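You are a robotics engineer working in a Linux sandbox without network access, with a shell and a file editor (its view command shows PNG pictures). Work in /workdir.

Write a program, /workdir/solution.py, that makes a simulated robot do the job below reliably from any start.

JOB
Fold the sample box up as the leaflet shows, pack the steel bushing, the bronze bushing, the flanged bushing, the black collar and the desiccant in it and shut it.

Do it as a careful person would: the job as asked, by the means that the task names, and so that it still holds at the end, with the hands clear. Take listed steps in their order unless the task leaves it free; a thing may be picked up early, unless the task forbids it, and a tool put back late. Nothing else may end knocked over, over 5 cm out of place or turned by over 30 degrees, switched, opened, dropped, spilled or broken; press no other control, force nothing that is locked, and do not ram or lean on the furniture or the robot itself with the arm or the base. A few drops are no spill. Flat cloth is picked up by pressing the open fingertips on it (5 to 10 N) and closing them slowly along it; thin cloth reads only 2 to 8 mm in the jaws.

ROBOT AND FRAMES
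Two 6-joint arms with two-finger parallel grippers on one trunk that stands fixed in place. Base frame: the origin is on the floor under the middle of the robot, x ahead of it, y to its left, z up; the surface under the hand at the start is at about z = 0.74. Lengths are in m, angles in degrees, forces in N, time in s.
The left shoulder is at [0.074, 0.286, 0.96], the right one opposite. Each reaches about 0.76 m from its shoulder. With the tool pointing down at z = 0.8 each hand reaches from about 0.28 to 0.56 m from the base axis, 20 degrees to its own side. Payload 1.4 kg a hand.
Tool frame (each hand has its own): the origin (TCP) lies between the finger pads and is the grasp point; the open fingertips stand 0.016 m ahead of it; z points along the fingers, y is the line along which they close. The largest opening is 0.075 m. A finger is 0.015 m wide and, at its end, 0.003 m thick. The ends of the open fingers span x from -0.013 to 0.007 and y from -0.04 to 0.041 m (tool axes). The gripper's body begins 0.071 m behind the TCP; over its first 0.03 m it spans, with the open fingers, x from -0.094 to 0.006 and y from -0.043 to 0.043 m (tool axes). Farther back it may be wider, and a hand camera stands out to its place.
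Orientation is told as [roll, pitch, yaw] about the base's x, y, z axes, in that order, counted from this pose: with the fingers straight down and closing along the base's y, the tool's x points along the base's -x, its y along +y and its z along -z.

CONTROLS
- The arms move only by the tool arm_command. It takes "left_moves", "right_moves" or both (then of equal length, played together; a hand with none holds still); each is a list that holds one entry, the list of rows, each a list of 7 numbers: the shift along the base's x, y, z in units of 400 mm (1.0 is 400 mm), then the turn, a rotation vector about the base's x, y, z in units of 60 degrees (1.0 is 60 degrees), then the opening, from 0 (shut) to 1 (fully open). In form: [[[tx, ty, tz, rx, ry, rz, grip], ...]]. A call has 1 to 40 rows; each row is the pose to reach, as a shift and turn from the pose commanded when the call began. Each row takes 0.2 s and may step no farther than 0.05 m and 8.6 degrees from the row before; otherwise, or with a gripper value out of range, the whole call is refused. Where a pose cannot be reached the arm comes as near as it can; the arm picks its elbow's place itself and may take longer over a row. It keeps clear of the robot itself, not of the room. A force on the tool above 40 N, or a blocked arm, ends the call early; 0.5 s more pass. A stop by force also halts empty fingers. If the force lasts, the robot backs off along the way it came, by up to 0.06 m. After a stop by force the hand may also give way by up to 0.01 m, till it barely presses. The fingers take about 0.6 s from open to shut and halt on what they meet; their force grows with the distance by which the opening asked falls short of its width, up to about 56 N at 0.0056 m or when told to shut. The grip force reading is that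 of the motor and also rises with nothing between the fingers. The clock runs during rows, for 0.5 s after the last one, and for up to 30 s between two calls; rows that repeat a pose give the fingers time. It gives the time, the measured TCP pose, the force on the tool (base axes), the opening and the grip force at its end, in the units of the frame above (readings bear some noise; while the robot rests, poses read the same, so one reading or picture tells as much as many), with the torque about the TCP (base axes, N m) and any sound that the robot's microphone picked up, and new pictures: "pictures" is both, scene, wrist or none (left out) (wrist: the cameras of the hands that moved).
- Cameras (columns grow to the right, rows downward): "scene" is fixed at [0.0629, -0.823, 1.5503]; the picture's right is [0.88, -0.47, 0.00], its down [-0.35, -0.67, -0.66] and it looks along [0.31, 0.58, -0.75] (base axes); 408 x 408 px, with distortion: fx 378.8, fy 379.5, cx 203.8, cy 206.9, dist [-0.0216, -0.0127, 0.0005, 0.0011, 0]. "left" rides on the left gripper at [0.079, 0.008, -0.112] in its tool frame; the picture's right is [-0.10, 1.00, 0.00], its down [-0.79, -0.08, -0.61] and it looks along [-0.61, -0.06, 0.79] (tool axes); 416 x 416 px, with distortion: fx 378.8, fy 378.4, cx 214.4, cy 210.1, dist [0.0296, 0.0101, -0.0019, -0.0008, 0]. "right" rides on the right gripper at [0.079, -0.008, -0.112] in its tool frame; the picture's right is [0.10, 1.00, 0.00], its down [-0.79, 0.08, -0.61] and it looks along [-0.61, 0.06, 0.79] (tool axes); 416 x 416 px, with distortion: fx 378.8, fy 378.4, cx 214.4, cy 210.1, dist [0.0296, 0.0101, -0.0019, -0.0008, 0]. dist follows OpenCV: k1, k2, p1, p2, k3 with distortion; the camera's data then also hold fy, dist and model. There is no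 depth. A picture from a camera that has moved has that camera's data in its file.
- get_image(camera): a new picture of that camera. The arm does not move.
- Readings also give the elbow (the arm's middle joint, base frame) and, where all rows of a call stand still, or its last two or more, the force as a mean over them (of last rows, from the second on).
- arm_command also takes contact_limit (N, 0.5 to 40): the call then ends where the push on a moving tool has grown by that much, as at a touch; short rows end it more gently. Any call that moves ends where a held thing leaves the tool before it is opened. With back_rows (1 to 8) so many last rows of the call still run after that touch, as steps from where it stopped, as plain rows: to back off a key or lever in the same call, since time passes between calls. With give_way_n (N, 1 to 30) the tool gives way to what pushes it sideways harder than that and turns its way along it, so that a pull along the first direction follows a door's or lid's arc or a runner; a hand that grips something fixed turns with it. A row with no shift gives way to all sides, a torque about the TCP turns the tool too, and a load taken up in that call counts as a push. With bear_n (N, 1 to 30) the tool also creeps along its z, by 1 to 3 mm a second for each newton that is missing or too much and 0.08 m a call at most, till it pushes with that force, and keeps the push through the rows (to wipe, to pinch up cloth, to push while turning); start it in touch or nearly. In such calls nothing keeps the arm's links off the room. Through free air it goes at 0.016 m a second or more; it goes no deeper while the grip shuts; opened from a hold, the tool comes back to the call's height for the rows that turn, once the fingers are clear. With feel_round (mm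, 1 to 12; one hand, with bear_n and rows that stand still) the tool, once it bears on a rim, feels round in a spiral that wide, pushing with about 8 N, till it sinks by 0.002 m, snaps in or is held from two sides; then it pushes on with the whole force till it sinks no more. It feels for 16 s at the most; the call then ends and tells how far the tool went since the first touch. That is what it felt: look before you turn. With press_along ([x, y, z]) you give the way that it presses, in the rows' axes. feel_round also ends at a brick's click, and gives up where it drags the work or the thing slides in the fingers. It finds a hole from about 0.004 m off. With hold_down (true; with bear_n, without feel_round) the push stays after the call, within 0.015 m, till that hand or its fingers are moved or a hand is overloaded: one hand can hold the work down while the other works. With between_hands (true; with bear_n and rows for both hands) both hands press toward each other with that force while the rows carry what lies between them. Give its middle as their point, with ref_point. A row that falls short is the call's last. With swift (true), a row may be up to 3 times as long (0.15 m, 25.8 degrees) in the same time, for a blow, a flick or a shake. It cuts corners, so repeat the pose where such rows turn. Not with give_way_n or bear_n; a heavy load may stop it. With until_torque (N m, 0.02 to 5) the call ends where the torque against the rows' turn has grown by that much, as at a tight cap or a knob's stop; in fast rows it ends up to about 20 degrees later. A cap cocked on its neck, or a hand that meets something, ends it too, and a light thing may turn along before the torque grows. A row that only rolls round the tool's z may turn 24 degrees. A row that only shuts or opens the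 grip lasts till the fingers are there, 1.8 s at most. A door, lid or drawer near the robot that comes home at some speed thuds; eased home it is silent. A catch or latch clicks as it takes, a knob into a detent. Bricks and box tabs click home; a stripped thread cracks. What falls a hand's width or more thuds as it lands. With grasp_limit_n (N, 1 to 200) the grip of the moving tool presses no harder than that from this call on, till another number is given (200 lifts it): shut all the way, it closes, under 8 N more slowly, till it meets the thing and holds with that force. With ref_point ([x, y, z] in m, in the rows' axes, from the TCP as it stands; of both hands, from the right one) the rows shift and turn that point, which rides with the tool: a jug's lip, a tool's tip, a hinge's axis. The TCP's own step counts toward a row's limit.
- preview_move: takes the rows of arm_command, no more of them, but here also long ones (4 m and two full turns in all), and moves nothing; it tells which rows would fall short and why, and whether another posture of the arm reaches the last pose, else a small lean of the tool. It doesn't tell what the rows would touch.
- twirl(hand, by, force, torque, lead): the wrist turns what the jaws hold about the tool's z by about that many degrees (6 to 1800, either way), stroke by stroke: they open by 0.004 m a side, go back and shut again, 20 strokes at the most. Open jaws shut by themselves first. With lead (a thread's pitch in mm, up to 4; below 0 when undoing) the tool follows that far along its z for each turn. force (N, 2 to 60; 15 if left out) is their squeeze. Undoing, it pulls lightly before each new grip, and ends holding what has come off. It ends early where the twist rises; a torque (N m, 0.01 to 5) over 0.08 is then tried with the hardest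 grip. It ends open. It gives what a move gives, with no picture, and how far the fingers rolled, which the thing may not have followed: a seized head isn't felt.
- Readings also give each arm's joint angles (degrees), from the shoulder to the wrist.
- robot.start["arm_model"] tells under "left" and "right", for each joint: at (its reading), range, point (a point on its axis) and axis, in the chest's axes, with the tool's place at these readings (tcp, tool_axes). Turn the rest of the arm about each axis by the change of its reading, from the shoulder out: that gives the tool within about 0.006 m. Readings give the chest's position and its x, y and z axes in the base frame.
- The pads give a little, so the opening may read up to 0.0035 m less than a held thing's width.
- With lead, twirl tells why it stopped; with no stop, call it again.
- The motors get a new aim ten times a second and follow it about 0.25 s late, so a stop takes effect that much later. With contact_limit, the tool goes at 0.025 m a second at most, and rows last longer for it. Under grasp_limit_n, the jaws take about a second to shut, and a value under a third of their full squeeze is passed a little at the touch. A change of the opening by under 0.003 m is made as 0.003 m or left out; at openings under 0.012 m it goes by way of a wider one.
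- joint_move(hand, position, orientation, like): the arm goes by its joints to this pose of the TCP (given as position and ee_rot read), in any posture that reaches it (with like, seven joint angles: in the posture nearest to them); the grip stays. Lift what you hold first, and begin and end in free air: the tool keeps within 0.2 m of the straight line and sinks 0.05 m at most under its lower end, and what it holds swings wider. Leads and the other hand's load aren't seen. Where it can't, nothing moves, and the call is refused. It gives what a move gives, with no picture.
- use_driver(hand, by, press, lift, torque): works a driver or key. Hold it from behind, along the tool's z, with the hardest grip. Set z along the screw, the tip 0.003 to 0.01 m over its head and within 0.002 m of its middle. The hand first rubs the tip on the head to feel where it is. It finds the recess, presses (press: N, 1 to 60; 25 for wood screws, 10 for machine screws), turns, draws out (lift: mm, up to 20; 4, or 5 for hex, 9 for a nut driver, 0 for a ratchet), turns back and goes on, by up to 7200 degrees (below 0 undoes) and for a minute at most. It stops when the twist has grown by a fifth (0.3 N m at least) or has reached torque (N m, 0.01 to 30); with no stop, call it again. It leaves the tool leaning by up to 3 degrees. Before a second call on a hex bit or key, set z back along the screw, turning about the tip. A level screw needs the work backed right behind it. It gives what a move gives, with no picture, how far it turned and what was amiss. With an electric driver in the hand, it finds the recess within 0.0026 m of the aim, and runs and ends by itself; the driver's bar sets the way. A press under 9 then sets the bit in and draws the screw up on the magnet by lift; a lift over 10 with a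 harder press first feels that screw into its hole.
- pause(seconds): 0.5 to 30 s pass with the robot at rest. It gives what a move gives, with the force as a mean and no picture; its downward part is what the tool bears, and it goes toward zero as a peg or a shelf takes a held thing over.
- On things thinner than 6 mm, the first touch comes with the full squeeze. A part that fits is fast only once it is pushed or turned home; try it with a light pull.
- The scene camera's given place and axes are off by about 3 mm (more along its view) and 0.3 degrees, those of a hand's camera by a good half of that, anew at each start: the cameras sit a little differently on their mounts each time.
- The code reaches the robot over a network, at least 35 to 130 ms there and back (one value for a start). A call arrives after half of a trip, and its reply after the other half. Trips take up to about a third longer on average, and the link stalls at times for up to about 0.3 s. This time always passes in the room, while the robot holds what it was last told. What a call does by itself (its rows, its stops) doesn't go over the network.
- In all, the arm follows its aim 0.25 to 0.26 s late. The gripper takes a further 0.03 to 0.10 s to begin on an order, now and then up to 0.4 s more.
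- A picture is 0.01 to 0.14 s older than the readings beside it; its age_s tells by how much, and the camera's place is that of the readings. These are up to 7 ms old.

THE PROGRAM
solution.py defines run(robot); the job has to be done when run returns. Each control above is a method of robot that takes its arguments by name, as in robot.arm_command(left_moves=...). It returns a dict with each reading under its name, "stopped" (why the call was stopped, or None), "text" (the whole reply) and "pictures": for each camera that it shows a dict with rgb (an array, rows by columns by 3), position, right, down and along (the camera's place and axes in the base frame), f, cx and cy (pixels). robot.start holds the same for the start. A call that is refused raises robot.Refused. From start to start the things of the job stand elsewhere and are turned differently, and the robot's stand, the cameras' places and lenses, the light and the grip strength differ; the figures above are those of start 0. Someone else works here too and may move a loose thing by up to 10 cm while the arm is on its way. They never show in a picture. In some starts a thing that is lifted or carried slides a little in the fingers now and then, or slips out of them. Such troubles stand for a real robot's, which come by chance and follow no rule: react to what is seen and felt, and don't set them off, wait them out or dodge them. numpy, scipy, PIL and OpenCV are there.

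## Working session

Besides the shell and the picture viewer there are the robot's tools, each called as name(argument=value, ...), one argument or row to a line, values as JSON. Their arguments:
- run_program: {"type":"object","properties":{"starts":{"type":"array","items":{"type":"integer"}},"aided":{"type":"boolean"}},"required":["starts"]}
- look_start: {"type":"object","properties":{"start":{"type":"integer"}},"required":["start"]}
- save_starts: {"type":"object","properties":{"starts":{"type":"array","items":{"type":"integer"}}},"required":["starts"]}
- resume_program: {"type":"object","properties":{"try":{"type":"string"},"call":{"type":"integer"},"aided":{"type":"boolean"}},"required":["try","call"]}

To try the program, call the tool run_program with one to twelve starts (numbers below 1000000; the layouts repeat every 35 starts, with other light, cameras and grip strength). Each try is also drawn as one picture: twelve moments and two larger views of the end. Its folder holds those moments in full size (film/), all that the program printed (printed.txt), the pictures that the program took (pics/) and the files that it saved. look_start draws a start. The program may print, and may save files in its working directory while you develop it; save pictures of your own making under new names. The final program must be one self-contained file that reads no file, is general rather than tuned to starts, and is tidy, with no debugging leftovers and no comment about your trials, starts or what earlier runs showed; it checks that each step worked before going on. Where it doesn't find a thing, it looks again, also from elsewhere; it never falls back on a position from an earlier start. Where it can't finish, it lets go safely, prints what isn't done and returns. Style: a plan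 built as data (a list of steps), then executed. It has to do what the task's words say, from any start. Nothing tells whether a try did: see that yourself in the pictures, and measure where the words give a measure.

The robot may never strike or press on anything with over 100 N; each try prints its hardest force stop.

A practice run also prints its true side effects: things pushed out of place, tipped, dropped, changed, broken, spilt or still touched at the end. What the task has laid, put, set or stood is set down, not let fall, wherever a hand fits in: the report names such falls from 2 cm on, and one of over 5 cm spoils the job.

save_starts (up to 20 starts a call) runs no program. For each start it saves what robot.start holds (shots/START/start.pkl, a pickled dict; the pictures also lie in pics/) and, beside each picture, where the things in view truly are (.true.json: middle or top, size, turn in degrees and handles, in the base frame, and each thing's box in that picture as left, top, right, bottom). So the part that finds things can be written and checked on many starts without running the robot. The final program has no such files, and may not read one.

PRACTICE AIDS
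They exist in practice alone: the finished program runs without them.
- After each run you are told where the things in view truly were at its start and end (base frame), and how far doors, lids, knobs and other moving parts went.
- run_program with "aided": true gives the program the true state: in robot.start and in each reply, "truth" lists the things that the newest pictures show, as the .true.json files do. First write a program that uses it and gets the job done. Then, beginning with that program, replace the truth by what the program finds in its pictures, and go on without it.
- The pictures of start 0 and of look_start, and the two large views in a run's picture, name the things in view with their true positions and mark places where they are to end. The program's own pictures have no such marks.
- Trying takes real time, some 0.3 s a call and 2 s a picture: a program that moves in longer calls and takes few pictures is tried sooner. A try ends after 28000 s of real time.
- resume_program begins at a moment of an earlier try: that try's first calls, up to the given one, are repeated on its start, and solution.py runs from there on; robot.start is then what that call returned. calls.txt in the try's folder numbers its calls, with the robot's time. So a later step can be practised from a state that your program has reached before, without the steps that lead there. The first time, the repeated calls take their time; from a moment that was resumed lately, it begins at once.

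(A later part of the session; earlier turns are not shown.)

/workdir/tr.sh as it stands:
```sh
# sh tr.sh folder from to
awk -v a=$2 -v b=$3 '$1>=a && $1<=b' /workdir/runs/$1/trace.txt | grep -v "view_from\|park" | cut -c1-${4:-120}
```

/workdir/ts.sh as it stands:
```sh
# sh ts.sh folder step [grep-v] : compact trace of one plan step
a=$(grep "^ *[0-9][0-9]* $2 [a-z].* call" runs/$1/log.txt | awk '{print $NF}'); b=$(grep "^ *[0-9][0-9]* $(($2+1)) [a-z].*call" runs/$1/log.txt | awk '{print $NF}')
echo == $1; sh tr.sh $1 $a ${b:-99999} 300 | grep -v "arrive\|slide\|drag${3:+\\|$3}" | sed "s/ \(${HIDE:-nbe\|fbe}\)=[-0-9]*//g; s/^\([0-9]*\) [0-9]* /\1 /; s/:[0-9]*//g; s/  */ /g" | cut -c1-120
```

```bash
cd /workdir; for f in 094_start0 094_start19; do HIDE='ns\|fs\|nfe\|ffe\|nbe\|fbe\|fr\|top\|in\|nw' sh ts.sh $f 17 | awk '/w2\.[0-9]|==|w50|w49/' | head -42; done; sed -n '/ 18 raise/,$p' runs/094_start19/log.txt | cut -c1-200 | head -70
```

```text
== 094_start0
979 r prise [ 109 -220 23] w50.9 g0 [-1 1 2] |390 -227 0.8 0| fl=85
980 r prise [ 109 -220 22] w50.9 g0 [-4 2 2] |390 -227 0.8 0| fl=85
981 r prise/bear [ 111 -220 12] w50.9 g0 [-2 2 27] |390 -227 0.8 0| fl=85
1000 r bend [ 105 -219 87] w50.2 g0 [5 0 0] |377 -226 -2.0 0| fl=85 fw=5
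1030 r pinch/jaws [94 2 35] w2.3 g24 [-2 0 2] |373 -226 -1.8 0| fl=85 fw=18
1048 r bend [ 94 -218 39] w2.3 g32 [ 5 -1 5] |390 -225 0.4 0| fl=85 fw=86
1049 r bend [ 63 -220 22] w2.3 g32 [-1 1 7] |392 -228 1.1 0| fl=85 fw=145
1051 r bend [ 107 -219 40] w2.3 g31 [-4 1 4] |402 -229 1.3 0| fl=85 fw=88
1052 r bend [ 105 -220 92] w49.8 g0 [4 0 1] |402 -229 1.3 0| fl=85 fw=87
== 094_start19
1006 r bend [ 103 -217 91] w49.5 g0 [ 6 -2 0] |372 -231 -2.6 0| fl=86 fw=5
1046 r bend [ 104 -219 93] w50.1 g0 [-1 0 -1] |368 -230 -4.1 0| fl=86 fw=37
1056 r pinch/jaws [98 -1 40] w2.4 g22 [0 0 2] |367 -230 -3.9 0| fl=86 fw=37
1072 r bend [ 95 -216 18] w2.1 g50 [-1 0 9] |387 -230 0.6 0| fl=86 fw=86
1073 r bend [ 70 -215 13] w2.4 g50 [4 1 5] |370 -228 0.1 0| fl=86 fw=110
1075 r bend [ 96 -218 20] w2.1 g50 [-5 1 2] |389 -233 0.3 0| fl=86 fw=85
1076 r bend [ 101 -218 89] w49.8 g0 [ 0 0 -1] |386 -233 0.3 0| fl=86 fw=66
1088 r bend [ 99 -214 26] w2.1 g50 [1 0 3] |390 -233 0.6 0| fl=86 fw=89
1089 r bend [ 87 -215 19] w2.1 g50 [ 4 -2 2] |389 -233 0.3 0| fl=86 fw=117
1091 r bend [ 100 -216 26] w2.1 g50 [-6 1 4] |390 -236 0.3 0| fl=86 fw=86
1092 r bend [ 102 -216 87] w50.1 g0 [-1 1 -2] |390 -236 0.3 0| fl=86 fw=70
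1103 r bend [ 97 -214 28] w2.1 g50 [ 1 -1 4] |391 -236 0.7 0| fl=86 fw=89
1104 r bend [ 84 -216 22] w2.1 g51 [ 3 -1 4] |392 -235 0.0 0| fl=86 fw=116
1106 r bend [ 103 -215 28] w2.1 g50 [-6 1 4] |396 -238 0.9 0| fl=86 fw=87
1107 r bend [ 104 -219 89] w50.1 g0 [ 0 1 -2] |396 -237 0.6 0| fl=86 fw=70
1118 r bend [ 95 -218 26] w2.1 g51 [-1 1 2] |397 -239 0.9 0| fl=86 fw=89
1119 r bend [ 83 -218 18] w2.1 g50 [3 0 4] |397 -238 0.7 0| fl=86 fw=116
1121 r bend [ 98 -216 26] w2.1 g50 [-6 2 4] |400 -239 0.9 0| fl=86 fw=86
1122 r bend [ 102 -218 92] w49.8 g0 [-1 0 -2] |400 -239 0.9 0| fl=86 fw=70
1132 r pinch/jaws [97 -3 38] w2.4 g27 [-2 0 1] |398 -239 1.3 0| fl=86 fw=70
1147 r bend [ 95 -212 32] w2.1 g50 [ 0 -2 4] |381 -228 0.3 0| fl=86 fw=88
1150 r bend [ 105 -218 32] w2.1 g40 [-5 1 4] |396 -233 -0.8 0| fl=45 fw=88
1151 r bend [ 105 -216 88] w49.8 g0 [ 5 -2 -1] |396 -233 -0.8 0| fl=45 fw=88
1161 r pinch/jaws [98 0 39] w2.4 g26 [-2 1 3] |397 -233 -1.0 0| fl=45 fw=88
1176 r bend [ 93 -215 28] w2.1 g50 [0 0 2] |381 -233 -0.2 0| fl=45 fw=89
1177 r bend [ 81 -217 22] w2.1 g50 [ 2 -1 4] |381 -233 -0.2 0| fl=45 fw=116
1179 r bend [ 103 -216 28] w2.1 g50 [-5 1 5] |387 -235 0.8 0| fl=45 fw=87
1180 r bend [ 106 -218 89] w50.1 g0 [-1 1 -2] |389 -234 0.0 0| fl=45 fw=86
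1192 r bend [ 90 -215 29] w2.1 g50 [-1 0 3] |383 -235 -0.3 0| fl=45 fw=89
1193 r bend [ 78 -218 23] w2.1 g50 [ 3 -1 2] |384 -235 -0.1 0| fl=45 fw=116
1195 r bend [ 101 -217 29] w2.1 g50 [-6 1 4] |391 -237 0.6 0| fl=45 fw=87
1196 r bend [ 101 -216 86] w49.8 g0 [-1 1 -2] |391 -237 0.6 0| fl=45 fw=86
1207 r bend [ 93 -220 31] w2.1 g48 [1 0 1] |391 -237 -0.0 0| fl=45 fw=90
1208 r bend [ 81 -220 24] w2.1 g48 [ 2 -3 3] |391 -237 0.0 0| fl=45 fw=117
1210 r bend [ 102 -219 31] w2.1 g48 [-6 2 4] |396 -237 0.9 0| fl=45 fw=87
1211 r bend [ 105 -218 88] w49.8 g0 [ 6 -2 0] |396 -237 0.9 0| fl=45 fw=87
1229 r bend [ 86 -214 30] w2.1 g50 [1 1 3] |389 -237 0.9 0| fl=45 fw=89
1230 r bend [ 75 -215 22] w2.1 g50 [1 1 5] |390 -237 0.9 0| fl=45 fw=116
1232 r bend [ 100 -215 31] w2.1 g50 [-5 0 4] |401 -240 0.9 0| fl=45 fw=87
1233 r bend [ 105 -218 93] w50.1 g0 [5 0 0] |401 -240 0.9 0| fl=45 fw=87
1243 r pinch/jaws [98 -3 38] w2.4 g25 [-3 -1 3] |401 -240 1.0 0| fl=45 fw=87
4142 18 raise the back wall call 1432 
4155   see#180 r1 mis0.01  d-3,-2,0.2
4214   see#181 r2 mis0.08  d-6,-14,1.9 at 397,-226,0 top=85~3/81 in=95~3/98? bk=44~2/24 lid=1~3/19 fl=83~2/46 fw=87~1/92
4215 19 press the front wall home call 1459 
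4226   see#182 r1 mis0.00  d-2,-5,0.0
4229   see#183 r1 mis0.00  d-2,-3,-0.1
4253   see#184 r2 mis0.02  d-3,-1,0.2 at 397,-227,0 fr=88~2/89 top=88~1/91 in=91~2/88 bk=41~2/21
4254 20 pack the steel bushing call 1478 
4260   part#185 r steel 0,1 moved 0
4278   part#186 r steel -2,2 moved 3
4284   part#187 r steel -2,0 moved 2
4300   part#188 r steel -2,0 moved 3
4301 21 pack the bronze bushing call 1509 
4309   part#189 l bronz -4,3 moved 0
4326   part#190 l bronz -4,0 moved 1
4336   part#191 r bronz -2,-2 moved 2
4352   part#192 r bronz -2,0 moved 4
4353 22 pack the flanged bushing call 1542 
4357   part#193 r flang 1,-1 moved 3
4375   part#194 r flang 0,-2 moved 6
4377 23 pack the black collar call 1558 
4383   part#195 r black -1,1 moved 0
4401   part#196 r black -3,0 moved 4
4402 24 pack the desiccant call 1574 
4413   parts#197 r3 steel:-1,0 bronz:-3,0 flang:-1,-1 black:-1,0 desic:-
4420   parts#198 l1 desic:-
4424   parts#199 l2 desic:-
4427   parts#200 l3 desic:-
4430   parts#201 l4 desic:-
4435   parts#202 l5 desic:-
4439   parts#203 l6 desic:-
4443   parts#204 l7 desic:-
4447   parts#205 l8 desic:-
4451   parts#206 l9 desic:-
4454   parts#207 l10 desic:-
4457   parts#208 l11 desic:-
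4457   TROUBLE the desiccant is not to be seen
4480   see#209 r3 mis0.10  d-6,-6,1.8 at 397,-227,0 fr=84~1/89 bk=39~2/21
4492   parts#210 r3 steel:-3,0 bronz:-4,-1 flang:-2,-1 black:-3,-1 desic:-
4499   parts#211 l1 desic:-
4503   parts#212 l2 desic:-
4506   parts#213 l3 desic:-
4509   parts#214 l4 desic:-
4514   parts#215 l5 desic:-
4518   parts#216 l6 desic:-
4522   parts#217 l7 desic:-
4526   parts#218 l8 desic:-
4530   parts#219 l9 desic:-
4533   parts#220 l10 desic:-
4537   parts#221 l11 desic:-
4537   TROUBLE the desiccant is not to be seen
```

```bash
cd /workdir; cat p6_shut.py
```

```text
# ---------------------------------------------------------------- the front wall and its lock

class Straddle:
    """Poses of the left hand across the front wall, by its outer fingertip's y and z (mm); a roll below zero leans it outward."""

    def __init__(self, job, x):
        self.box, self.x = job.box, x
        self.pitch = job.left.choose((25, 30, 35, 40), self.extremes)[0]

    def extremes(self, pitch):
        self.pitch = pitch
        return [self((83, 24), 0, 9), self((84, 36), 0, 36), self((120, 70), 0, 30)]

    def __call__(self, outer, roll, width, force=(0, 0), **more):
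        middle = np.array(outer) - width / 2 * np.array([cos(roll), sin(roll)])
        pitch = np.interp(roll, [-50, 0], [12, self.pitch])
        R = self.box.R @ turn(X, roll) @ turn(Y, -pitch) @ DOWN
        w = dict(p=self.box.at(self.x, *middle), R=R, grip=width, ramp=True, push=self.box.R @ [0, *force], at=0)
        return drawn_back(w, 5.5 * sin(pitch), **more)


def hold_base(job):
    """The right hand bears on the base, leaning away from the front wall."""
    hand, box = job.right, job.box
    on = lambda: dict(p=box.at(-18, -55, CARD + 2), R=box.R @ turn(X, 30) @ DOWN, grip=0)
    job.arrive(hand, lambda: drawn_back(on(), 70))
    hand.move(above(on(), 8), settle=1)
    hand.bear(on(), 18)


def roll_in(job, span):
    """The outer finger pushes the front wall upright; the inner one then folds the inner wall down over the ears."""
    hand, box, start = job.left, job.box, job.box.angle['front']

    def under(front, force=0, off=0):
        p, R = box.on('front', 0, 81.6 + np.interp(front, [30, 88], [38, 36]), -off, front=front)
        return span(box.local(p)[1:], -55, 72, force * (R[:, 2] @ box.R)[1:])

    hand.travel(drawn_back(under(start, 0, 6), 50), height=100, settle=1)
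    hand.move(under(start, 0, 6), settle=1)
    job.expect(5, 2, {'front': (52, 35, 60), 'top': (20, 0, 45), 'inner': (78, 68, 88)})
    hand.persist(*[under(a, 4.5 * (a - start) / (89 - start)) for a in np.linspace(start, 88, 9)])
    for outer, roll, width, force, squeeze in (
            ((84.5, 37), -55, 42, (-4, 0), 15), ((84.5, 36), -25, 38, (-2, -1.2), 15), ((84, 36), 0, 36, (-0.5, -2.5), 15),
            ((83.5, 26), 0, 32, (0, -6), 15), ((83, 24), 0, 0, (0, -6), 15), ((83, 24), 0, 0, (0, -6), 40)):
        hand.persist(span(outer, roll, max(width, 9), force, rows=8, grip=width), dict(rows=5), grasp_limit_n=squeeze)
    if not 6 < hand.arm.width < 14:
        raise Trouble('the inner wall does not fold down')
    hand.persist(dict(push=NONE, rows=2), dict(grip=16, rows=3), span((86, 8), 0, 16, (0, -2), rows=6), dict(push=NONE, rows=2))
    hand.pinch(20, 6, 14, 'front wall')


def on_wall_top(box, x, z):
    return dict(p=box.at(x, 75, z), R=box.R @ turn(X, 10) @ turn(Z, 90) @ DOWN, grip=0)


def seat_tabs(job):
    """The right hand presses on the wall's top while the left jaws work the tabs into their slots."""
    left, right, box = job.left, job.right, job.box
    right.persist(dict(push=NONE, rows=2))
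    right.travel(on_wall_top(box, 76, 70), height=85, settle=1)
    right.move(on_wall_top(box, 76, 55), settle=1)
    job.heard = ''
    right.bear(on_wall_top(box, 76, 51), 18)
    for press, squeeze in ((18, 10), (22, 6), (25, 20), (28, 8), (28, 30), (28, 12)):
        right.persist(dict(push=-press * Z, rows=3))
        for width in (13, 0):
            if 'click' not in job.heard:
                left.persist(dict(grip=width, rows=9), grasp_limit_n=squeeze)
    left.persist(dict(grip=15, rows=3))
    right.wait(5)
    right.persist(dict(push=NONE, rows=3), on_wall_top(box, 76, 80), dict(p=box.at(40, -80, 110)))
    locked = 'click' in job.heard
    left.persist(dict(grip=30, rows=4), *([] if locked else [Straddle(job, -55)((108, 36), -30, OPEN, rows=8)]))
    left.persist(drawn_back(left.here(), 70))
    return locked


def lock_front(job):
    job.alone(job.right)
    place_box(job, 'front', WALLED_Y)
    for side in ('far', 'near'):
        slide(job, None, f'{side} side')
    job.look(job.right)
    hold_base(job)
    roll_in(job, Straddle(job, -55))
    if seat_tabs(job):
        job.expect(4, 2, {'front': (89, 87, 91), 'top': (87, 80, 90), 'inner': (92, 90, 100)})
        job.expect(0, 0, {f'{side} {name}': (89, 86, 91) for side in ('near', 'far') for name in ('side', 'front ear')})
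    job.look(job.alone(job.right), 3)
    if job.box.angle['front'] < 80:
        raise Trouble('the inner wall does not lock')


# ---------------------------------------------------------------- the lid

def pin_base(job):
    """The left hand bears on the base, reaching in over the front wall with its body turned away from the right hand."""
    hand, p = job.left, job.box.at(-35, 8, CARD + 2)
    on = lambda tilt: above(dict(p=p, R=facing(hand.arm.bearing(p), tilt) @ turn(Z, 45), grip=0), 4 * sin(tilt))
    tilt = hand.choose((31, 35, 39), lambda tilt: [above(on(tilt), 70), on(tilt)])[0]
    hand.travel(above(on(tilt), 8), height=75, settle=1)
    hand.bear(on(tilt), 18)


def raise_back(job):
    """Creases the back wall by the far wing, while the box is empty and can be held down from inside."""
    hand, left, box = job.right, job.left, job.box

    def held(back, stance, force=0):
        p = box.on('far wing', 104, -171, back=back, lid=0, far_wing=88)[0]
        R = box.R @ turn(X, stance[0] - back) @ turn(Y, -stance[1]) @ turn(Z, 90) @ DOWN
        return dict(p=p, R=R, push=force * box.frames(back=back, lid=0)['lid'][0][:, 2], at=0)

    for _ in range(3):
        if box.angle['back'] > 28:
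            return
        place_box(job, 'far', WALLED_Y)
        start = max(0, box.angle['back'])
        arc = lambda stance: [held(a, stance, min(2, a / 8)) for a in np.arange(start, 89, 4)]
        stances = [(roll, pitch) for roll in (35, 28, 20, 12) for pitch in (0, 10, 20)]
        stance, n = hand.choose(stances, lambda stance: [drawn_back(held(start, stance), 50)] + arc(stance))
        job.arrive(hand, lambda: drawn_back(held(start, stance), 45, grip=30))
        pin_base(job)
        hand.move(held(start, stance), settle=1)
        job.expect(3, 1.5, {'back': (38, 0, 55), 'lid': (1, -5, 8), 'top': (85, 78, 90), 'inner': (95, 90, 102)})
        hand.pinch(50, 1, 7, 'far wing')
        way = arc(stance)[:max(1, n - 1)]
        hand.persist(*way)
        hand.wait(10)
        hand.persist(*way[:12:-1], held(46, stance))
        hand.jaws(30)
        hand.move(drawn_back(held(46, stance), 45))
        home = unit((left.arm.points[0] - left.here()['p']) * [1, 1, 0])
        left.persist(dict(push=NONE, rows=2), dict(p=left.here()['p'] + 0.06 * Z + 0.03 * home),
                     dict(p=left.here()['p'] + 0.07 * Z + 0.17 * home))
        job.look(job.alone(hand))
    raise Trouble('the back wall does not stay up')


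def press_home(job):
    """Presses the front wall's top level again, since raising the back wall lifts it a little."""
    hand, box = job.alone(job.right), job.box
    job.arrive(hand, lambda: on_wall_top(box, 0, 75))
    hand.move(on_wall_top(box, 0, 56), settle=1)
    hand.bear(on_wall_top(box, 0, 51), 22)
    hand.wait(2)
    hand.persist(dict(push=NONE, rows=3), on_wall_top(box, 0, 90))
    job.expect(2, 1, {'front': (89, 45, 91), 'top': (88, 84, 90), 'inner': (91, 90, 96)})
    job.look(hand)
    if box.angle['front'] < 80:
        raise Trouble('the front wall has come open')


def on_lid(box, back, lid, s, off, roll, force=0, **more):
    """The right hand's shut tip at the lid's outside, s mm from its hinge."""
    p, R = box.on('lid', -20, -128.8 - s, -off, back=back, lid=lid)
    return dict(p=p, R=box.R @ turn(X, roll) @ DOWN, push=force * R[:, 2], at=0, grip=0, **more)


def push_lid(job, stages):
    """Pushes the lid on through (back wall's angle, lid's angle, the hand's roll, force); gives whether it follows."""
    hand, box = job.right, job.box
    for back, lid, roll, force in stages:
        w = on_lid(box, back, lid, 105, 2, roll, force, rows=5, rough=True)
        hand.persist(w)
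        if (w['p'] - hand.arm.pose()[0]) @ unit(w['push']) > 14 * MM:
            return False
    return True


def close_lid(job):
    """The right hand pushes the lid over. The left holds the front wall, and its inner finger guides the flap in."""
    left, right, box = job.left, job.right, job.box
    job.look(job.alone(right))
    back, lid, span = box.angle['back'], box.angle['lid'], Straddle(job, -30)
    horn = lambda roll, width=12: span((73 + width * cos(roll), 43 + width * sin(roll)), roll, width, ramp=False)
    right.travel(on_lid(box, back, lid, 175, 35, 10), height=120)
    right.move(on_lid(box, back, lid, 150, 35, 22, rough=True), on_lid(box, back, lid, 120, 22, 30, rough=True))
    left.travel(above(span((92, 35), -32, 32), 35), height=85, settle=1)
    left.move(span((92, 35), -32, 32), settle=1)
    left.persist(dict(horn(-32), rows=4), settle=1)
    left.pinch(6, 7, 22, 'front wall')
    job.expect(6, 3, {'back': (47, 30, 91), 'lid': (25, 0, 92)})
    right.persist(*[on_lid(box, max(b, back), max(a, lid), 110, 2, 34, force, rows=4, rough=True) for b, a, force in
                    ((50, 4, 0.5), (65, 8, 1), (80, 10, 1.5), (88, 20, 2), (89, 35, 2)) if b + a > back + lid + 5])
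    seated = push_lid(job, [(89, 44, 32, 2), (89, 53, 30, 2), (89, 62, 28, 2)])
    if seated:
        left.persist(dict(horn(-17), grip=0, rows=6))
        seated = push_lid(job, [(89, angle, 25, 2.5) for angle in (68, 76, 84)])
    if seated:
        job.expect(0, 0, {'back': (90, 88, 91), 'lid': (91, 85, 93), 'flap': (89, 86, 92)})
    else:
        right.persist(on_lid(box, 85, 25, 110, 10, 34, rows=10, rough=True), on_lid(box, 45, 15, 120, 25, 30, rows=8, rough=True))
    left.jaws(20)
    left.persist(drawn_back(left.here(), 45), span((135, 90), -35, 20))
    if seated:
        right.persist(on_lid(box, 90, 90, 105, 2, 15, 3, rows=4), on_lid(box, 90, 90, 105, 2, 15, 7, rows=4))
        right.wait(8)
        right.persist(dict(push=NONE, rows=3), on_lid(box, 85, 80, 105, 50, 15, rows=8))
    job.doubts.update(back=(30, 91), lid=(0, 93))
    job.look(job.alone(right), 3)
    if box.angle['lid'] + box.angle['back'] < 172:
        raise Trouble('the lid does not stay shut')
```

```bash
cd /workdir; sed -n '/ 17 fold/,/ 18 raise/p' runs/094_start19/log.txt | grep -v "see#" | cut -c1-200 | head -20; cat p1_arm.py
```

```text
2864 17 fold up the far wing call 979 
2913   cut ['fold_up', 'bend', 'persist'] stopped in row 8 (right hand): the force on the tool passed its limit at 40 N (the readings are from after the stop); the commanded pose is now the me
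3198   reach (0, -1) 24 26
3243   reach (0, 1) 24 28
3317   reach (0, -1) 24 28
3393   reach (0, -1) 24 28
3439   reach (0, -1) 24 28
3489   reach (0, -1) 24 28
3534   TROUBLE the far wing does not stay up
4142 18 raise the back wall call 1432 

# ---------------------------------------------------------------- arms

LAG = np.radians([0.3, 1.25, 0.7, 0.9, 0.7, 0.7])      # friction keeps a joint this far behind its aim
PLAY = np.radians([0.15, 0.04, 0.04, 0.07, 0.1, 0.06])  # backlash between motor and link
HOME = np.radians([0, 32, 70, 78, 90, 0])              # in this posture the TCP is about where it is read, whatever the offsets
STIFF = np.array([80, 80, 80, 10, 10, 10.])            # N m per radian
STRAIGHT = np.radians(17)                              # the elbow's reading with the arm stretched out
MAX_LEAD = 0.09                                        # m; an aim much farther ahead counts as a blocked arm
HULL = MM * np.array([(x, y, z) for x in (-94, 6) for y in (-43, 43) for z in (-87, -117)]
                     + [(x, y, z) for x, z in ((62, -138), (98, -113), (112, -133), (75, -160)) for y in (-25, 25)])


class Arm:
    """Kinematics of one arm. Poses are those of the point between the fingertips."""
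    JOINTS = [0, 1, 3, 4, 5, 6]

    def __init__(self, start, hand):
        model, chest = start['arm_model'][hand], np.array(start['chest position'])
        pick = lambda key: np.array(model[key])[self.JOINTS]
        self.hand = hand
        self.zero, self.range = np.radians(pick('at')), np.radians(pick('range'))
        self.range[2, 0] = STRAIGHT
        self.points = pick('point') + chest
        self.axes = np.array([unit(a) for a in pick('axis')])
        self.tcp = np.array(model['tcp']) + chest
        self.tool = Rot.from_matrix(np.array(model['tool_axes']).T).as_matrix()
        self.home, _, points, axes = self.chain(HOME)
        self.levers = np.cross(axes, self.home - points)
        self.calibrate(np.zeros(6), NONE)
        self.q, self.side = self.zero.copy(), np.zeros(6)
        self.read(start)
        self.grip = self.width
        self.forget(self.q)

    def calibrate(self, offset, stray):
        self.offset, self.shift = offset.copy(), stray + self.home - self.chain(HOME + offset)[0]

    def forget(self, aim):
        self.aim, self.goal, self.push, self.push_at, self.moment = aim.copy(), None, np.zeros(3), 0., np.zeros(3)

    def chain(self, q):
        """TCP, tool axes, and each joint's point and axis."""
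        R, t, points, axes = np.eye(3), np.zeros(3), [], []
        for p, a, d in zip(self.points, self.axes, q - self.zero):
            points.append(R @ p + t)
            axes.append(R @ a)
            Q = about(a, d)
            t, R = t + R @ (p - Q @ p), R @ Q
        return R @ self.tcp + t, R @ self.tool, np.array(points), np.array(axes)

    def solve(self, tcp, R, q):
        """Joint angles near q for a TCP pose, and what is left of the error."""
        for _ in range(40):
            p, Q, points, axes = self.chain(q)
            e = np.r_[tcp - p, 0.2 * rotvec(R @ Q.T)]
            if np.linalg.norm(e) < 1e-5:
                break
            J = np.vstack([np.cross(axes, p - points).T, 0.2 * axes.T])
            d = np.linalg.solve(J.T @ J + 1e-5 * np.eye(6), J.T @ e)
            q = np.clip(q + d * min(1, 0.4 / np.abs(d).max()), *self.range.T)
        return q, np.linalg.norm(e)

    def true_chain(self, q):
        tcp, R, points, axes = self.chain(q)
        return tcp + self.shift, R, points + self.shift, axes

    def true_solve(self, p, R, q):
        return self.solve(p - R @ TIP - self.shift, R, q)

    def read(self, reply):
        get = lambda key: reply[f'{self.hand}_{key}']
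        self.readings = np.array(get('joint angles'))
        q = self.solve(np.array(get('position')), from_rpy(get('ee_rot')), np.radians(self.readings[self.JOINTS]))[0]
        self.side = np.clip(self.side + (q - self.q) / np.radians(0.3), -1, 1)
        self.q, self.width, self.force = q, get('grip_width') / MM, np.array(get('contact_force'))

    def bias(self, q):
        """True minus read joint angles: the offsets and the wrist's sag under its own weight."""
        p, R, P, A = self.chain(q)
        moment = np.cross(6.9 * (p + R @ [-0.04, 0, -0.10] - P[3]) + 3.9 * (P[5] - P[3]) + 2.2 * (P[4] - P[3]), -Z)
        return self.offset + np.radians(0.6) * (A[3] @ moment) * np.eye(6)[3]

    def true_q(self):
        return self.q + self.bias(self.q) - PLAY * self.side

    def pose(self):
        p, R = self.true_chain(self.true_q())[:2]
        return p + R @ TIP, R

    def bearing(self, p):
        return angle_of(*(p[:2] - self.points[0][:2]))

    def seed(self, p):
        """An elbow-up posture facing p."""
        return np.radians([self.bearing(p) * self.axes[0][2], 50, 70, 60, 90, 0])

    def posture(self, w):
        return self.true_solve(w['p'], w['R'], self.seed(w['p']))[0]

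    def reach(self, poses):
        """How many of the poses the arm can pass through, clear of its limits, its mount and the table."""
        q = self.seed(poses[0]['p'])
        for n, w in enumerate(poses):
            q, miss = self.true_solve(w['p'], w['R'], q)
            read = q - self.offset
            margin = np.minimum(read - self.range[:, 0], self.range[:, 1] - read).min()
            wrist = np.linalg.norm((self.chain(q)[2][3] - self.points[0])[:2])
            low = (w['p'] + HULL @ w['R'].T)[:, 2].min()
            if miss > MM or margin < np.radians(4) or wrist < 0.215 or low < TABLE + 0.008:
                return n
        return len(poses)

    def plan(self, way, step, twist):
        """Joint aims for way points. The aims lead by the friction lag and by the give that yields the push asked for."""
        p, R = self.goal or self.pose()
        grip, push, at, moment = self.grip, self.push, self.push_at, self.moment
        q = self.true_solve(p, R, self.true_q())[0]
        read, side, rows = q - self.bias(q), self.side.copy(), []
        for number, w in enumerate(way):
            p1, R1, grip1 = np.array(w.get('p', p), float), w.get('R', R), w.get('grip', grip)
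            push1, at1, moment1 = np.array(w.get('push', push), float), w.get('at', at), np.array(w.get('moment', moment), float)
            d = rotvec(R1 @ R.T)
            n = int(np.ceil(max(w.get('rows', 1), np.linalg.norm(p1 - p) / step, np.degrees(np.linalg.norm(d)) / twist)))
            for f in np.arange(1, n + 1) / n:
                pk, Rk = p + (p1 - p) * f, Rot.from_rotvec(d * f).as_matrix() @ R
                q, miss = self.true_solve(pk, Rk, q)
                if miss > 2 * MM and not w.get('rough'):
                    raise Trouble(f'the {self.hand} arm does not reach {pk.round(3)}')
                last, read = read, q - self.bias(q)
                side = np.clip(side + (read - last) / np.radians(0.1), -1, 1)
                points, axes = self.true_chain(q)[2:]
                torque = np.cross(axes, pk + Rk[:, 1] * (at + (at1 - at) * f) * MM - points) @ (push + (push1 - push) * f)
                give = (torque + axes @ (moment + (moment1 - moment) * f)) / STIFF
                give /= max(1, np.linalg.norm(give @ np.cross(axes, pk - Rk @ TIP - points)) / MAX_LEAD)
                rows.append((read + (LAG + PLAY) * side + give, grip + (grip1 - grip) * f if w.get('ramp') else grip1, number))
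            p, R, grip, push, at, moment = p1, R1, grip1, push1, at1, moment1
        self.goal, self.push, self.push_at, self.moment, self.wanted = (p, R), push, at, moment, read
        return rows

    def trim(self):
        """An aim that takes out what is left between the wanted and the read joint angles."""
        e, lead = self.wanted + PLAY * self.side - self.q, self.aim - self.q
        nudge = np.where(lead * e > 0, self.aim + e, self.q + e + LAG * np.sign(e))
        return [(np.where(np.abs(e) > np.radians(0.12), nudge, self.q + 0.5 * lead), self.grip, 0)] * 2


class Hand:
    """Moves one arm of the robot through way points: dicts of p, R, grip (mm), push (N), at (mm along the jaws), rows."""

    def __init__(self, job, name):
        self.job, self.robot, self.name = job, job.robot, name
        self.arm, self.adrift = Arm(job.robot.start, name), True

    def send(self, rows, **options):
        arm, fine, q0 = self.arm, [], self.arm.aim
        for q, grip, number in rows:
            q = np.clip(q, arm.range[:, 0] + 0.01, arm.range[:, 1] - 0.01)
            (p0, R0), (p1, R1) = arm.chain(q0)[:2], arm.chain(q)[:2]
            n = int(max(np.linalg.norm(p1 - p0) / 0.045, np.degrees(np.linalg.norm(rotvec(R1 @ R0.T))) / 8)) + 1
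            fine += [(q0 + (q - q0) * k / n, grip, number) for k in range(1, n + 1)]
            q0 = q
        for i in range(0, len(fine), 40):
            p0, R0 = arm.chain(arm.aim)[:2]
            moves = []
            for q, grip, _ in fine[i:i + 40]:
                p, R = arm.chain(q)[:2]
                moves.append([*((p - p0) / 0.4).tolist(), *(np.degrees(rotvec(R @ R0.T)) / 60).tolist(),
                              float(np.clip(grip / OPEN, 0, 1))])
            arm.aim, arm.grip = q, grip
            reply = self.job.take(self.robot.arm_command(**{self.name + '_moves': [moves]}, **options))
            cut = reply['stopped'] or next((reply[k] for k in reply if 'reach' in k), None)
            if cut:
                arm.forget(arm.q)
                self.adrift = True
                if reply['stopped']:
                    for other in self.job.hands.values():
                        other.resume()
                row = re.search(r'row (\d+)', str(cut))
                raise Stopped(cut, fine[min(i + int(row[1]) if row else i + 1, len(fine)) - 1][2])

    def resume(self):
        """A stop makes both hands let off; one that was bearing on something takes that up again."""
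        arm = self.arm
        arm.aim, self.adrift = arm.q.copy(), True
        if arm.push.any():
            self.move(dict(rows=3))

    def move(self, *way, settle=0, step=0.03, twist=6, **options):
        rows = self.arm.plan(way, step, twist)
        self.send(rows + rows[-1:] * (3 if settle else 0), **options)
        for _ in range(settle):
            self.send(self.arm.trim())

    def persist(self, *way, **options):
        """A move at the card that goes on where the card slides off the fingers, and after a single jolt."""
        arm, full, jolts = self.arm, [], 0
        state = dict(self.here(), grip=arm.grip, push=arm.push, at=arm.push_at, moment=arm.moment)
        for w in way:
            state.update({key: w[key] for key in state if key in w})
            full.append({**w, **state})
        for _ in range(5):
            try:
                return self.move(*full, **options)
            except Stopped as stop:
                jolts += 'held thing' not in str(stop)
                if jolts > 1:
                    raise
                full = full[stop.way_point:]

    def bear(self, w, force, at=0):
        """Touches down gently at the way point, then presses down with that force."""
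        self.persist(dict(w, rows=3), dict(push=-4 * Z, at=at, rows=4), dict(push=-force * Z, rows=3))

    def anchor(self):
        """Makes the commanded pose known again, by a small absolute move."""
        arm = self.arm
        p, R = arm.chain(arm.q)[:2]
        p = p + 5 * MM * Z
        with contextlib.suppress(self.robot.Refused):
            self.job.take(self.robot.joint_move(hand=self.name, position=p.tolist(), orientation=to_rpy(R).tolist(),
                                                like=arm.readings.tolist()))
            arm.forget(arm.solve(p, R, arm.q)[0])
            self.adrift = False

    def here(self):
        return dict(zip('pR', self.arm.goal or self.arm.pose()))

    def travel(self, w, height=60, settle=0):
        """Goes to a way point by the joints, at least so high (mm) and as much higher as it takes to pass over everything."""
        arm, start, grip = self.arm, self.here(), w.get('grip', self.arm.grip)
        q0, q1, path = arm.true_q(), arm.posture(w), []
        for f in np.linspace(0, 1, int(np.abs(q1 - q0).max() / 0.08) + 2)[1:-1]:
            p, R = arm.true_chain(q0 + (q1 - q0) * f)[:2]
            path.append(dict(p=p + R @ TIP, R=R, grip=grip, rough=True))
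        path = [dict(start, push=NONE, moment=NONE, rough=True), *path, dict(p=w['p'], R=w['R'], grip=grip, rough=True)]
        for level in TABLE + np.arange(height, 280, 15) * MM:
            way = [above(v, max(0, level - v['p'][2]) / MM) for v in path]
            if all(self.job.room(v, max(grip, arm.width)) > 11 for v in way[1:-1]):
                break
        if self.adrift:
            self.move(way[0])
            self.anchor()
        self.move(*way, w, step=0.04, twist=7.5, settle=settle)

    def choose(self, options, poses):
        """The first of the options with which the most of its poses are in reach, and how many these are."""
        best = -1, None
        for option in options:
            way = poses(option)
            n = self.arm.reach(way)
            if n > best[0]:
                best = n, option
            if n == len(way):
                break
        return best[::-1]

    def jaws(self, width, force=None):
        """Opens or shuts the fingers where the hand stands, till they rest."""
        options = dict(grasp_limit_n=force) if force else {}
        for _ in range(4):
            before = self.arm.width
            self.send([(self.arm.aim, width, 0)], **options)
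            if abs(self.arm.width - before) < 1.5 or abs(self.arm.width - width) < 3.5:
                break

    def pinch(self, force, low, high, what):
        self.jaws(0, force)
        if not low < self.arm.width < high:
            raise Trouble(f'the {self.name} hand has missed the {what}')

    def wait(self, seconds):
        self.job.take(self.robot.pause(seconds=seconds))
```

```bash
cd /workdir; HIDE='ns\|fs\|nfe\|ffe\|nbe\|fbe\|fr\|nw' sh ts.sh 094_start19 18 | head -30;  HIDE='ns\|fs\|nfe\|ffe\|nbe\|fbe\|fr\|nw' sh ts.sh 094_start0 18 | head -30; cat p7_pack.py
```

```text
== 094_start19
1438 l pin_base/travel [-119 566 208] w30.0 g0 [0 0 0] |390 -233 0.3 0| top=91 in=88 fl=45 fw=88
1440 l pin_base/travel [-44 5 34] w0.9 g0 [ 0 -1 1] |390 -233 0.4 0| top=91 in=88 fl=45 fw=88
1441 l pin_base/travel [-44 8 33] w0.9 g0 [-4 8 0] |390 -233 0.4 0| top=91 in=88 fl=45 fw=88
1442 l pin_base/bear [-47 6 27] w0.6 g0 [-3 2 13] |390 -233 0.1 0| top=91 in=88 fl=45 fw=88
1443 r raise_back [ 90 -176 21] w30.3 g0 [ 2 -1 2] |390 -233 0.1 0| top=91 in=88 fl=45 fw=89
1444 r raise_back [ 88 -175 20] w30.3 g0 [ 5 -3 -2] |390 -233 0.1 0| top=91 in=88 fl=45 fw=89
1445 r pinch/jaws [ 88 -177 21] w4.2 g50 [ 1 -3 1] |395 -232 -0.0 0| top=91 in=88 fl=45 fw=109
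1446 r pinch/jaws [ 88 -177 21] w4.2 g50 [ 1 -3 -1] |395 -232 -0.3 0| top=91 in=88 fl=45 fw=109
1447 r raise_back [104 -60 115] w2.4 g50 [ 4 -7 3] |405 -217 6.3 7| top=81 in=98 lid=37 fl=45 fw=103
1449 r raise_back [ 90 -138 88] w2.7 g50 [ 6 -2 -1] |399 -227 0.1 4| top=81 in=98 lid=19 fl=45 fw=106
1450 r raise_back/jaws [ 91 -134 87] w29.7 g0 [ 3 0 -1] |398 -227 -1.0 0| top=81 in=98 lid=19 fl=45 fw=92
1451 r raise_back [ 78 -124 132] w29.7 g0 [ 2 0 -1] |398 -227 -1.0 0| top=81 in=98 lid=19 fl=45 fw=92
1452 l raise_back [-122 156 94] w0.9 g0 [ 2 -4 -1] |397 -227 -0.7 0| top=81 in=98 bk=24 lid=19 fl=46 fw=92
== 094_start0
1062 l pin_base/travel [-123 566 208] w30.0 g0 [0 1 0] |402 -229 1.3 0| top=88 in=91 fl=85 fw=87
1064 l pin_base/travel [-47 -4 44] w0.0 g0 [ 1 -1 2] |402 -229 1.6 0| top=88 in=91 fl=85 fw=87
1065 l pin_base/travel [-45 -3 44] w0.0 g0 [ 2 -6 -1] |402 -229 1.6 0| top=88 in=91 fl=85 fw=87
1066 l pin_base/bear [-50 -3 32] w0.0 g0 [ 0 -2 16] |402 -229 1.6 0| top=88 in=91 fl=85 fw=87
1067 r raise_back [ 92 -177 27] w29.6 g0 [ 0 -1 2] |402 -229 1.6 0| top=88 in=91 fl=85 fw=87
1068 r raise_back [ 91 -180 27] w29.6 g0 [ 4 -2 0] |402 -229 1.6 0| top=88 in=91 fl=85 fw=87
1069 r pinch/jaws [ 90 -181 26] w4.2 g56 [ 0 -4 0] |404 -229 1.6 0| top=88 in=91 fl=85 fw=109
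1070 r pinch/jaws [ 90 -181 27] w4.2 g56 [ 0 -3 0] |405 -229 1.7 0| top=88 in=91 fl=85 fw=109
1071 r raise_back [ 87 -66 95] w2.7 g50 [ 1 -6 4] |408 -228 -0.8 0| top=86 in=93 lid=4 fl=85 fw=111
1073 r raise_back [ 83 -139 85] w2.7 g50 [ 5 -2 0] |407 -229 -2.1 0| top=86 in=93 fl=85 fw=110
1074 r raise_back/jaws [ 87 -135 84] w29.6 g0 [ 4 0 -2] |407 -229 -2.1 0| top=86 in=93 fl=85 fw=87
1075 r raise_back [ 80 -124 129] w29.6 g0 [ 3 -1 0] |407 -229 -2.1 0| top=86 in=93 fl=85 fw=87
1076 l raise_back [-128 149 98] w0.0 g0 [ 2 -3 -1] |407 -229 -2.1 0| top=86 in=93 bk=40 fl=85 fw=87


# ---------------------------------------------------------------- packing

def grasp(job, hand, name, xy, tilt, spare, floor=0, headings=None):
    """The best way for a hand, tilted so far, to stand round a part at xy with spare mm in the jaws; None if there is none."""
    part, best = PARTS[name], (3, None)
    ahead, leeway = np.interp(tilt, [44, 51, 52], [4, -2, -8]), 0 if floor or tilt > 45 else 8 * MM
    for heading in headings or hand.arm.bearing(xy) + np.array([0, 15, -15, 30, -30, 50, -50, 70, -70, 90, -90]):
        z = floor + max(6 + (part.diameter - part.waist) / 4, 1.6 * (tilt - 45)) + 5.5 * sin(tilt) + ahead * cos(tilt)
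        w = drawn_back(dict(p=np.array([*xy, TABLE + z * MM]), R=facing(heading, tilt), push=NONE), -ahead)
        beyond = dict(w, p=w['p'] + leeway * turn(Z, hand.arm.bearing(xy)) @ X)
        if hand.arm.reach([above(beyond, 66 if floor else 36), w]) == 2:
            room = min(10, job.room(w, part.diameter + spare, name))
            best = max(best, (room, w), key=lambda entry: entry[0])
            if room == 10:
                break
    return best[1]


def in_the_way(job, xy):
    """Whether a part there would meet the box's front or the left hand at work on it."""
    return FAR_X - 0.13 < xy[0] < FAR_X + 0.15 and xy[1] < WALLED_Y + (0.22 if xy[0] < FAR_X + 0.02 else 0.19)


def free_spots(job, name, spots):
    """Those of the spots that leave room round a part, the roomiest first."""
    room = lambda xy: min([np.linalg.norm(xy - other) for n, other in job.parts.items() if n != name] + [0.12])
    return sorted((xy for xy in np.array(spots) if room(xy) > 0.07), key=lambda xy: -room(xy))


def plan_carry(job, name, goals, hands, floor=0):
    """A hand, how it takes the part, and how it sets it down at the first of the goals that it can; or None."""
    headings = [job.box.yaw + swing for swing in (0, 15, -15)] if floor else None
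    for tilt in (0, 10, 20) if floor else (0, 10, 20, 30, 38, 44, 47, 49, 51, 52):
        for hand in hands:
            pick = grasp(job, hand, name, job.parts[name], tilt, 24)
            for goal in goals if pick else []:
                place = grasp(job, hand, name, goal, tilt, 9 if floor else 20, floor, headings)
                if place:
                    return hand, pick, place, goal
    return None


def carry(job, name, hand, pick, place, goal, floor=0):
    """Takes a part to the goal. Gives whether it is seen to stand there; else its place is known anew or not at all."""
    part, xy, height = PARTS[name], job.parts[name], 72 if floor else 42
    job.alone(hand).travel(above(pick, 32, grip=part.diameter + 24), height=42, settle=1)
    seen = job.sight_part(hand, name, xy)
    del job.parts[name]
    if seen is None:
        return False
    if np.linalg.norm(seen - xy) > 0.008:
        job.parts[name] = seen
        return False
    pick = dict(pick, p=pick['p'] + [*(seen - xy), 0], rough=True)
    hand.move(above(pick, 20), dict(pick, rows=3), settle=1)
    try:
        hand.pinch(40, part.waist - 5, part.waist + 4, name)
        hand.travel(above(place, height - (place['p'][2] - TABLE) / MM), height, settle=1)
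        hand.move(above(place, 8), settle=1)
    except Trouble:
        if hand.arm.width > part.waist - 5 and np.linalg.norm(hand.arm.pose()[0] - pick['p']) > 0.01:
            hand.travel(pick, height)
        hand.jaws(part.diameter + 8)
        hand.move(above(hand.here(), 50, rough=True))
        return False
    hand.persist(dict(place, push=-1.5 * Z, at=0, rows=3))
    hand.jaws(part.waist + (9 if floor else 20))
    hand.persist(above(place, 62 if floor else 40, rough=True, rows=4))
    seen = job.sight_part(hand, name, goal, floor)
    if seen is not None:
        job.parts[name] = seen
    return seen is not None and np.linalg.norm(seen - goal) < 0.02


def clear_the_way(job):
    """Finds the parts, and sets aside those that stand where the box's front is to be worked on."""
    spots = [(x, y) for y in np.arange(0.04, 0.3, 0.04) for x in np.arange(0.32, 0.55, 0.04)]
    job.survey()
    for name in PARTS:
        for _ in range(5):
            if name in job.parts and in_the_way(job, job.parts[name]):
                plan = plan_carry(job, name, free_spots(job, name, spots), [job.left])
                if plan and not carry(job, name, *plan) and name not in job.parts:
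                    job.survey()


def look_inside(job):
    """Notes which parts stand in the box."""
    hand, box = job.alone(job.right), job.box
    poses = list(job.viewpoints(hand, box.at(0, 0, 20), 0.25))
    inside = job.spot_parts([job.view_from(hand, w) for w in poses[:3]], list(PARTS), TABLE + CARD * MM)
    job.parts = {**{name: xy for name, xy in job.parts.items() if name not in job.packed}, **inside}
    job.packed = list(inside)


def pack(job, name):
    """The right hand puts the part in its place; a part beyond its reach is first set down nearer."""
    relay = [(x, y) for x in np.arange(0.36, 0.47, 0.025) for y in np.arange(-0.06, 0.07, 0.025) if np.hypot(x - 0.06, y + 0.3) < 0.47]
    for _ in range(10):
        if name not in job.parts:
            look_inside(job)
        if name in job.packed:
            return
        if name not in job.parts:
            job.survey()
        if name not in job.parts:
            raise Trouble(f'the {name} is not to be seen')
        slots = [job.box.at(*part.slot, 0)[:2] for part in (PARTS[name], *PARTS.values())]
        slots = [xy for xy in slots if all(np.linalg.norm(xy - job.parts[n]) > 0.046 for n in job.packed)]
        plan = plan_carry(job, name, slots, [job.right], CARD)
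        if plan:
            if carry(job, name, *plan, CARD):
                return job.packed.append(name)
            if name in job.parts and job.in_box(job.parts[name]):
                del job.parts[name]
            continue
        plan = plan_carry(job, name, free_spots(job, name, relay), [job.left, job.right])
        if not plan:
            raise Trouble(f'the {name} is out of reach')
        carry(job, name, *plan)
    raise Trouble(f'the {name} does not get into the box')


def check_contents(job):
    look_inside(job)
    for name in PARTS:
        if name not in job.packed:
            pack(job, name)


def clear_hands(job):
    job.park(job.left)
    job.park(job.right)


# ---------------------------------------------------------------- the plan

PLAN = [
    ('find the blank', find_blank),
    ('calibrate the right hand', calibrate, 'right'),
    ("find the table's edge", find_table_edge),
    ('square the blank', place_box, 'far', FLAT_Y),
    ('calibrate the left hand', calibrate, 'left'),
    ('find the parts', clear_the_way),
    *[(f'fold up the {side} side', fold_up, f'{side} side', FLAT_Y) for side in ('far', 'near')],
    *[(f'fold in the {side} {end} ear', fold_ear, side, end) for side in ('near', 'far') for end in ('back', 'front')],
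    ('crease the inner wall', fold_up, 'inner', FLAT_Y),
    ('raise the front wall', fold_up, 'front', FLAT_Y),
    ('roll in and lock the inner wall', lock_front),
    *[(f'fold up the {name}', fold_up, name, WALLED_Y) for name in ('near wing', 'flap', 'far wing')],
    ('raise the back wall', raise_back),
    ('press the front wall home', press_home),
    *[(f'pack the {name}', pack, name) for name in PARTS],
    ('check the contents', check_contents),
    ('shut the lid', close_lid),
    ('take the hands clear', clear_hands),
]


def attempt(job, step, arguments, tries=3):
    """Does a step; after a trouble it lets go, looks at the box and begins the step anew. Gives the last trouble, if it fails."""
    trouble = None
    for _ in range(tries):
        try:
            if trouble and step not in (find_blank, calibrate):
                job.expect(8, 3)
                job.look(job.right, 3)
            return step(job, *arguments)
        except (Trouble, job.robot.Refused) as error:
            trouble = error
            job.let_go()
    return trouble


def run(robot):
    job = Job(robot)
    for number, (_, step, *arguments) in enumerate(PLAN):
        trouble = attempt(job, step, arguments)
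        if trouble:
            print(f'Stopped: {trouble}. Not done: ' + '; '.join(entry[0] for entry in PLAN[number:]) + '.')
            return
```

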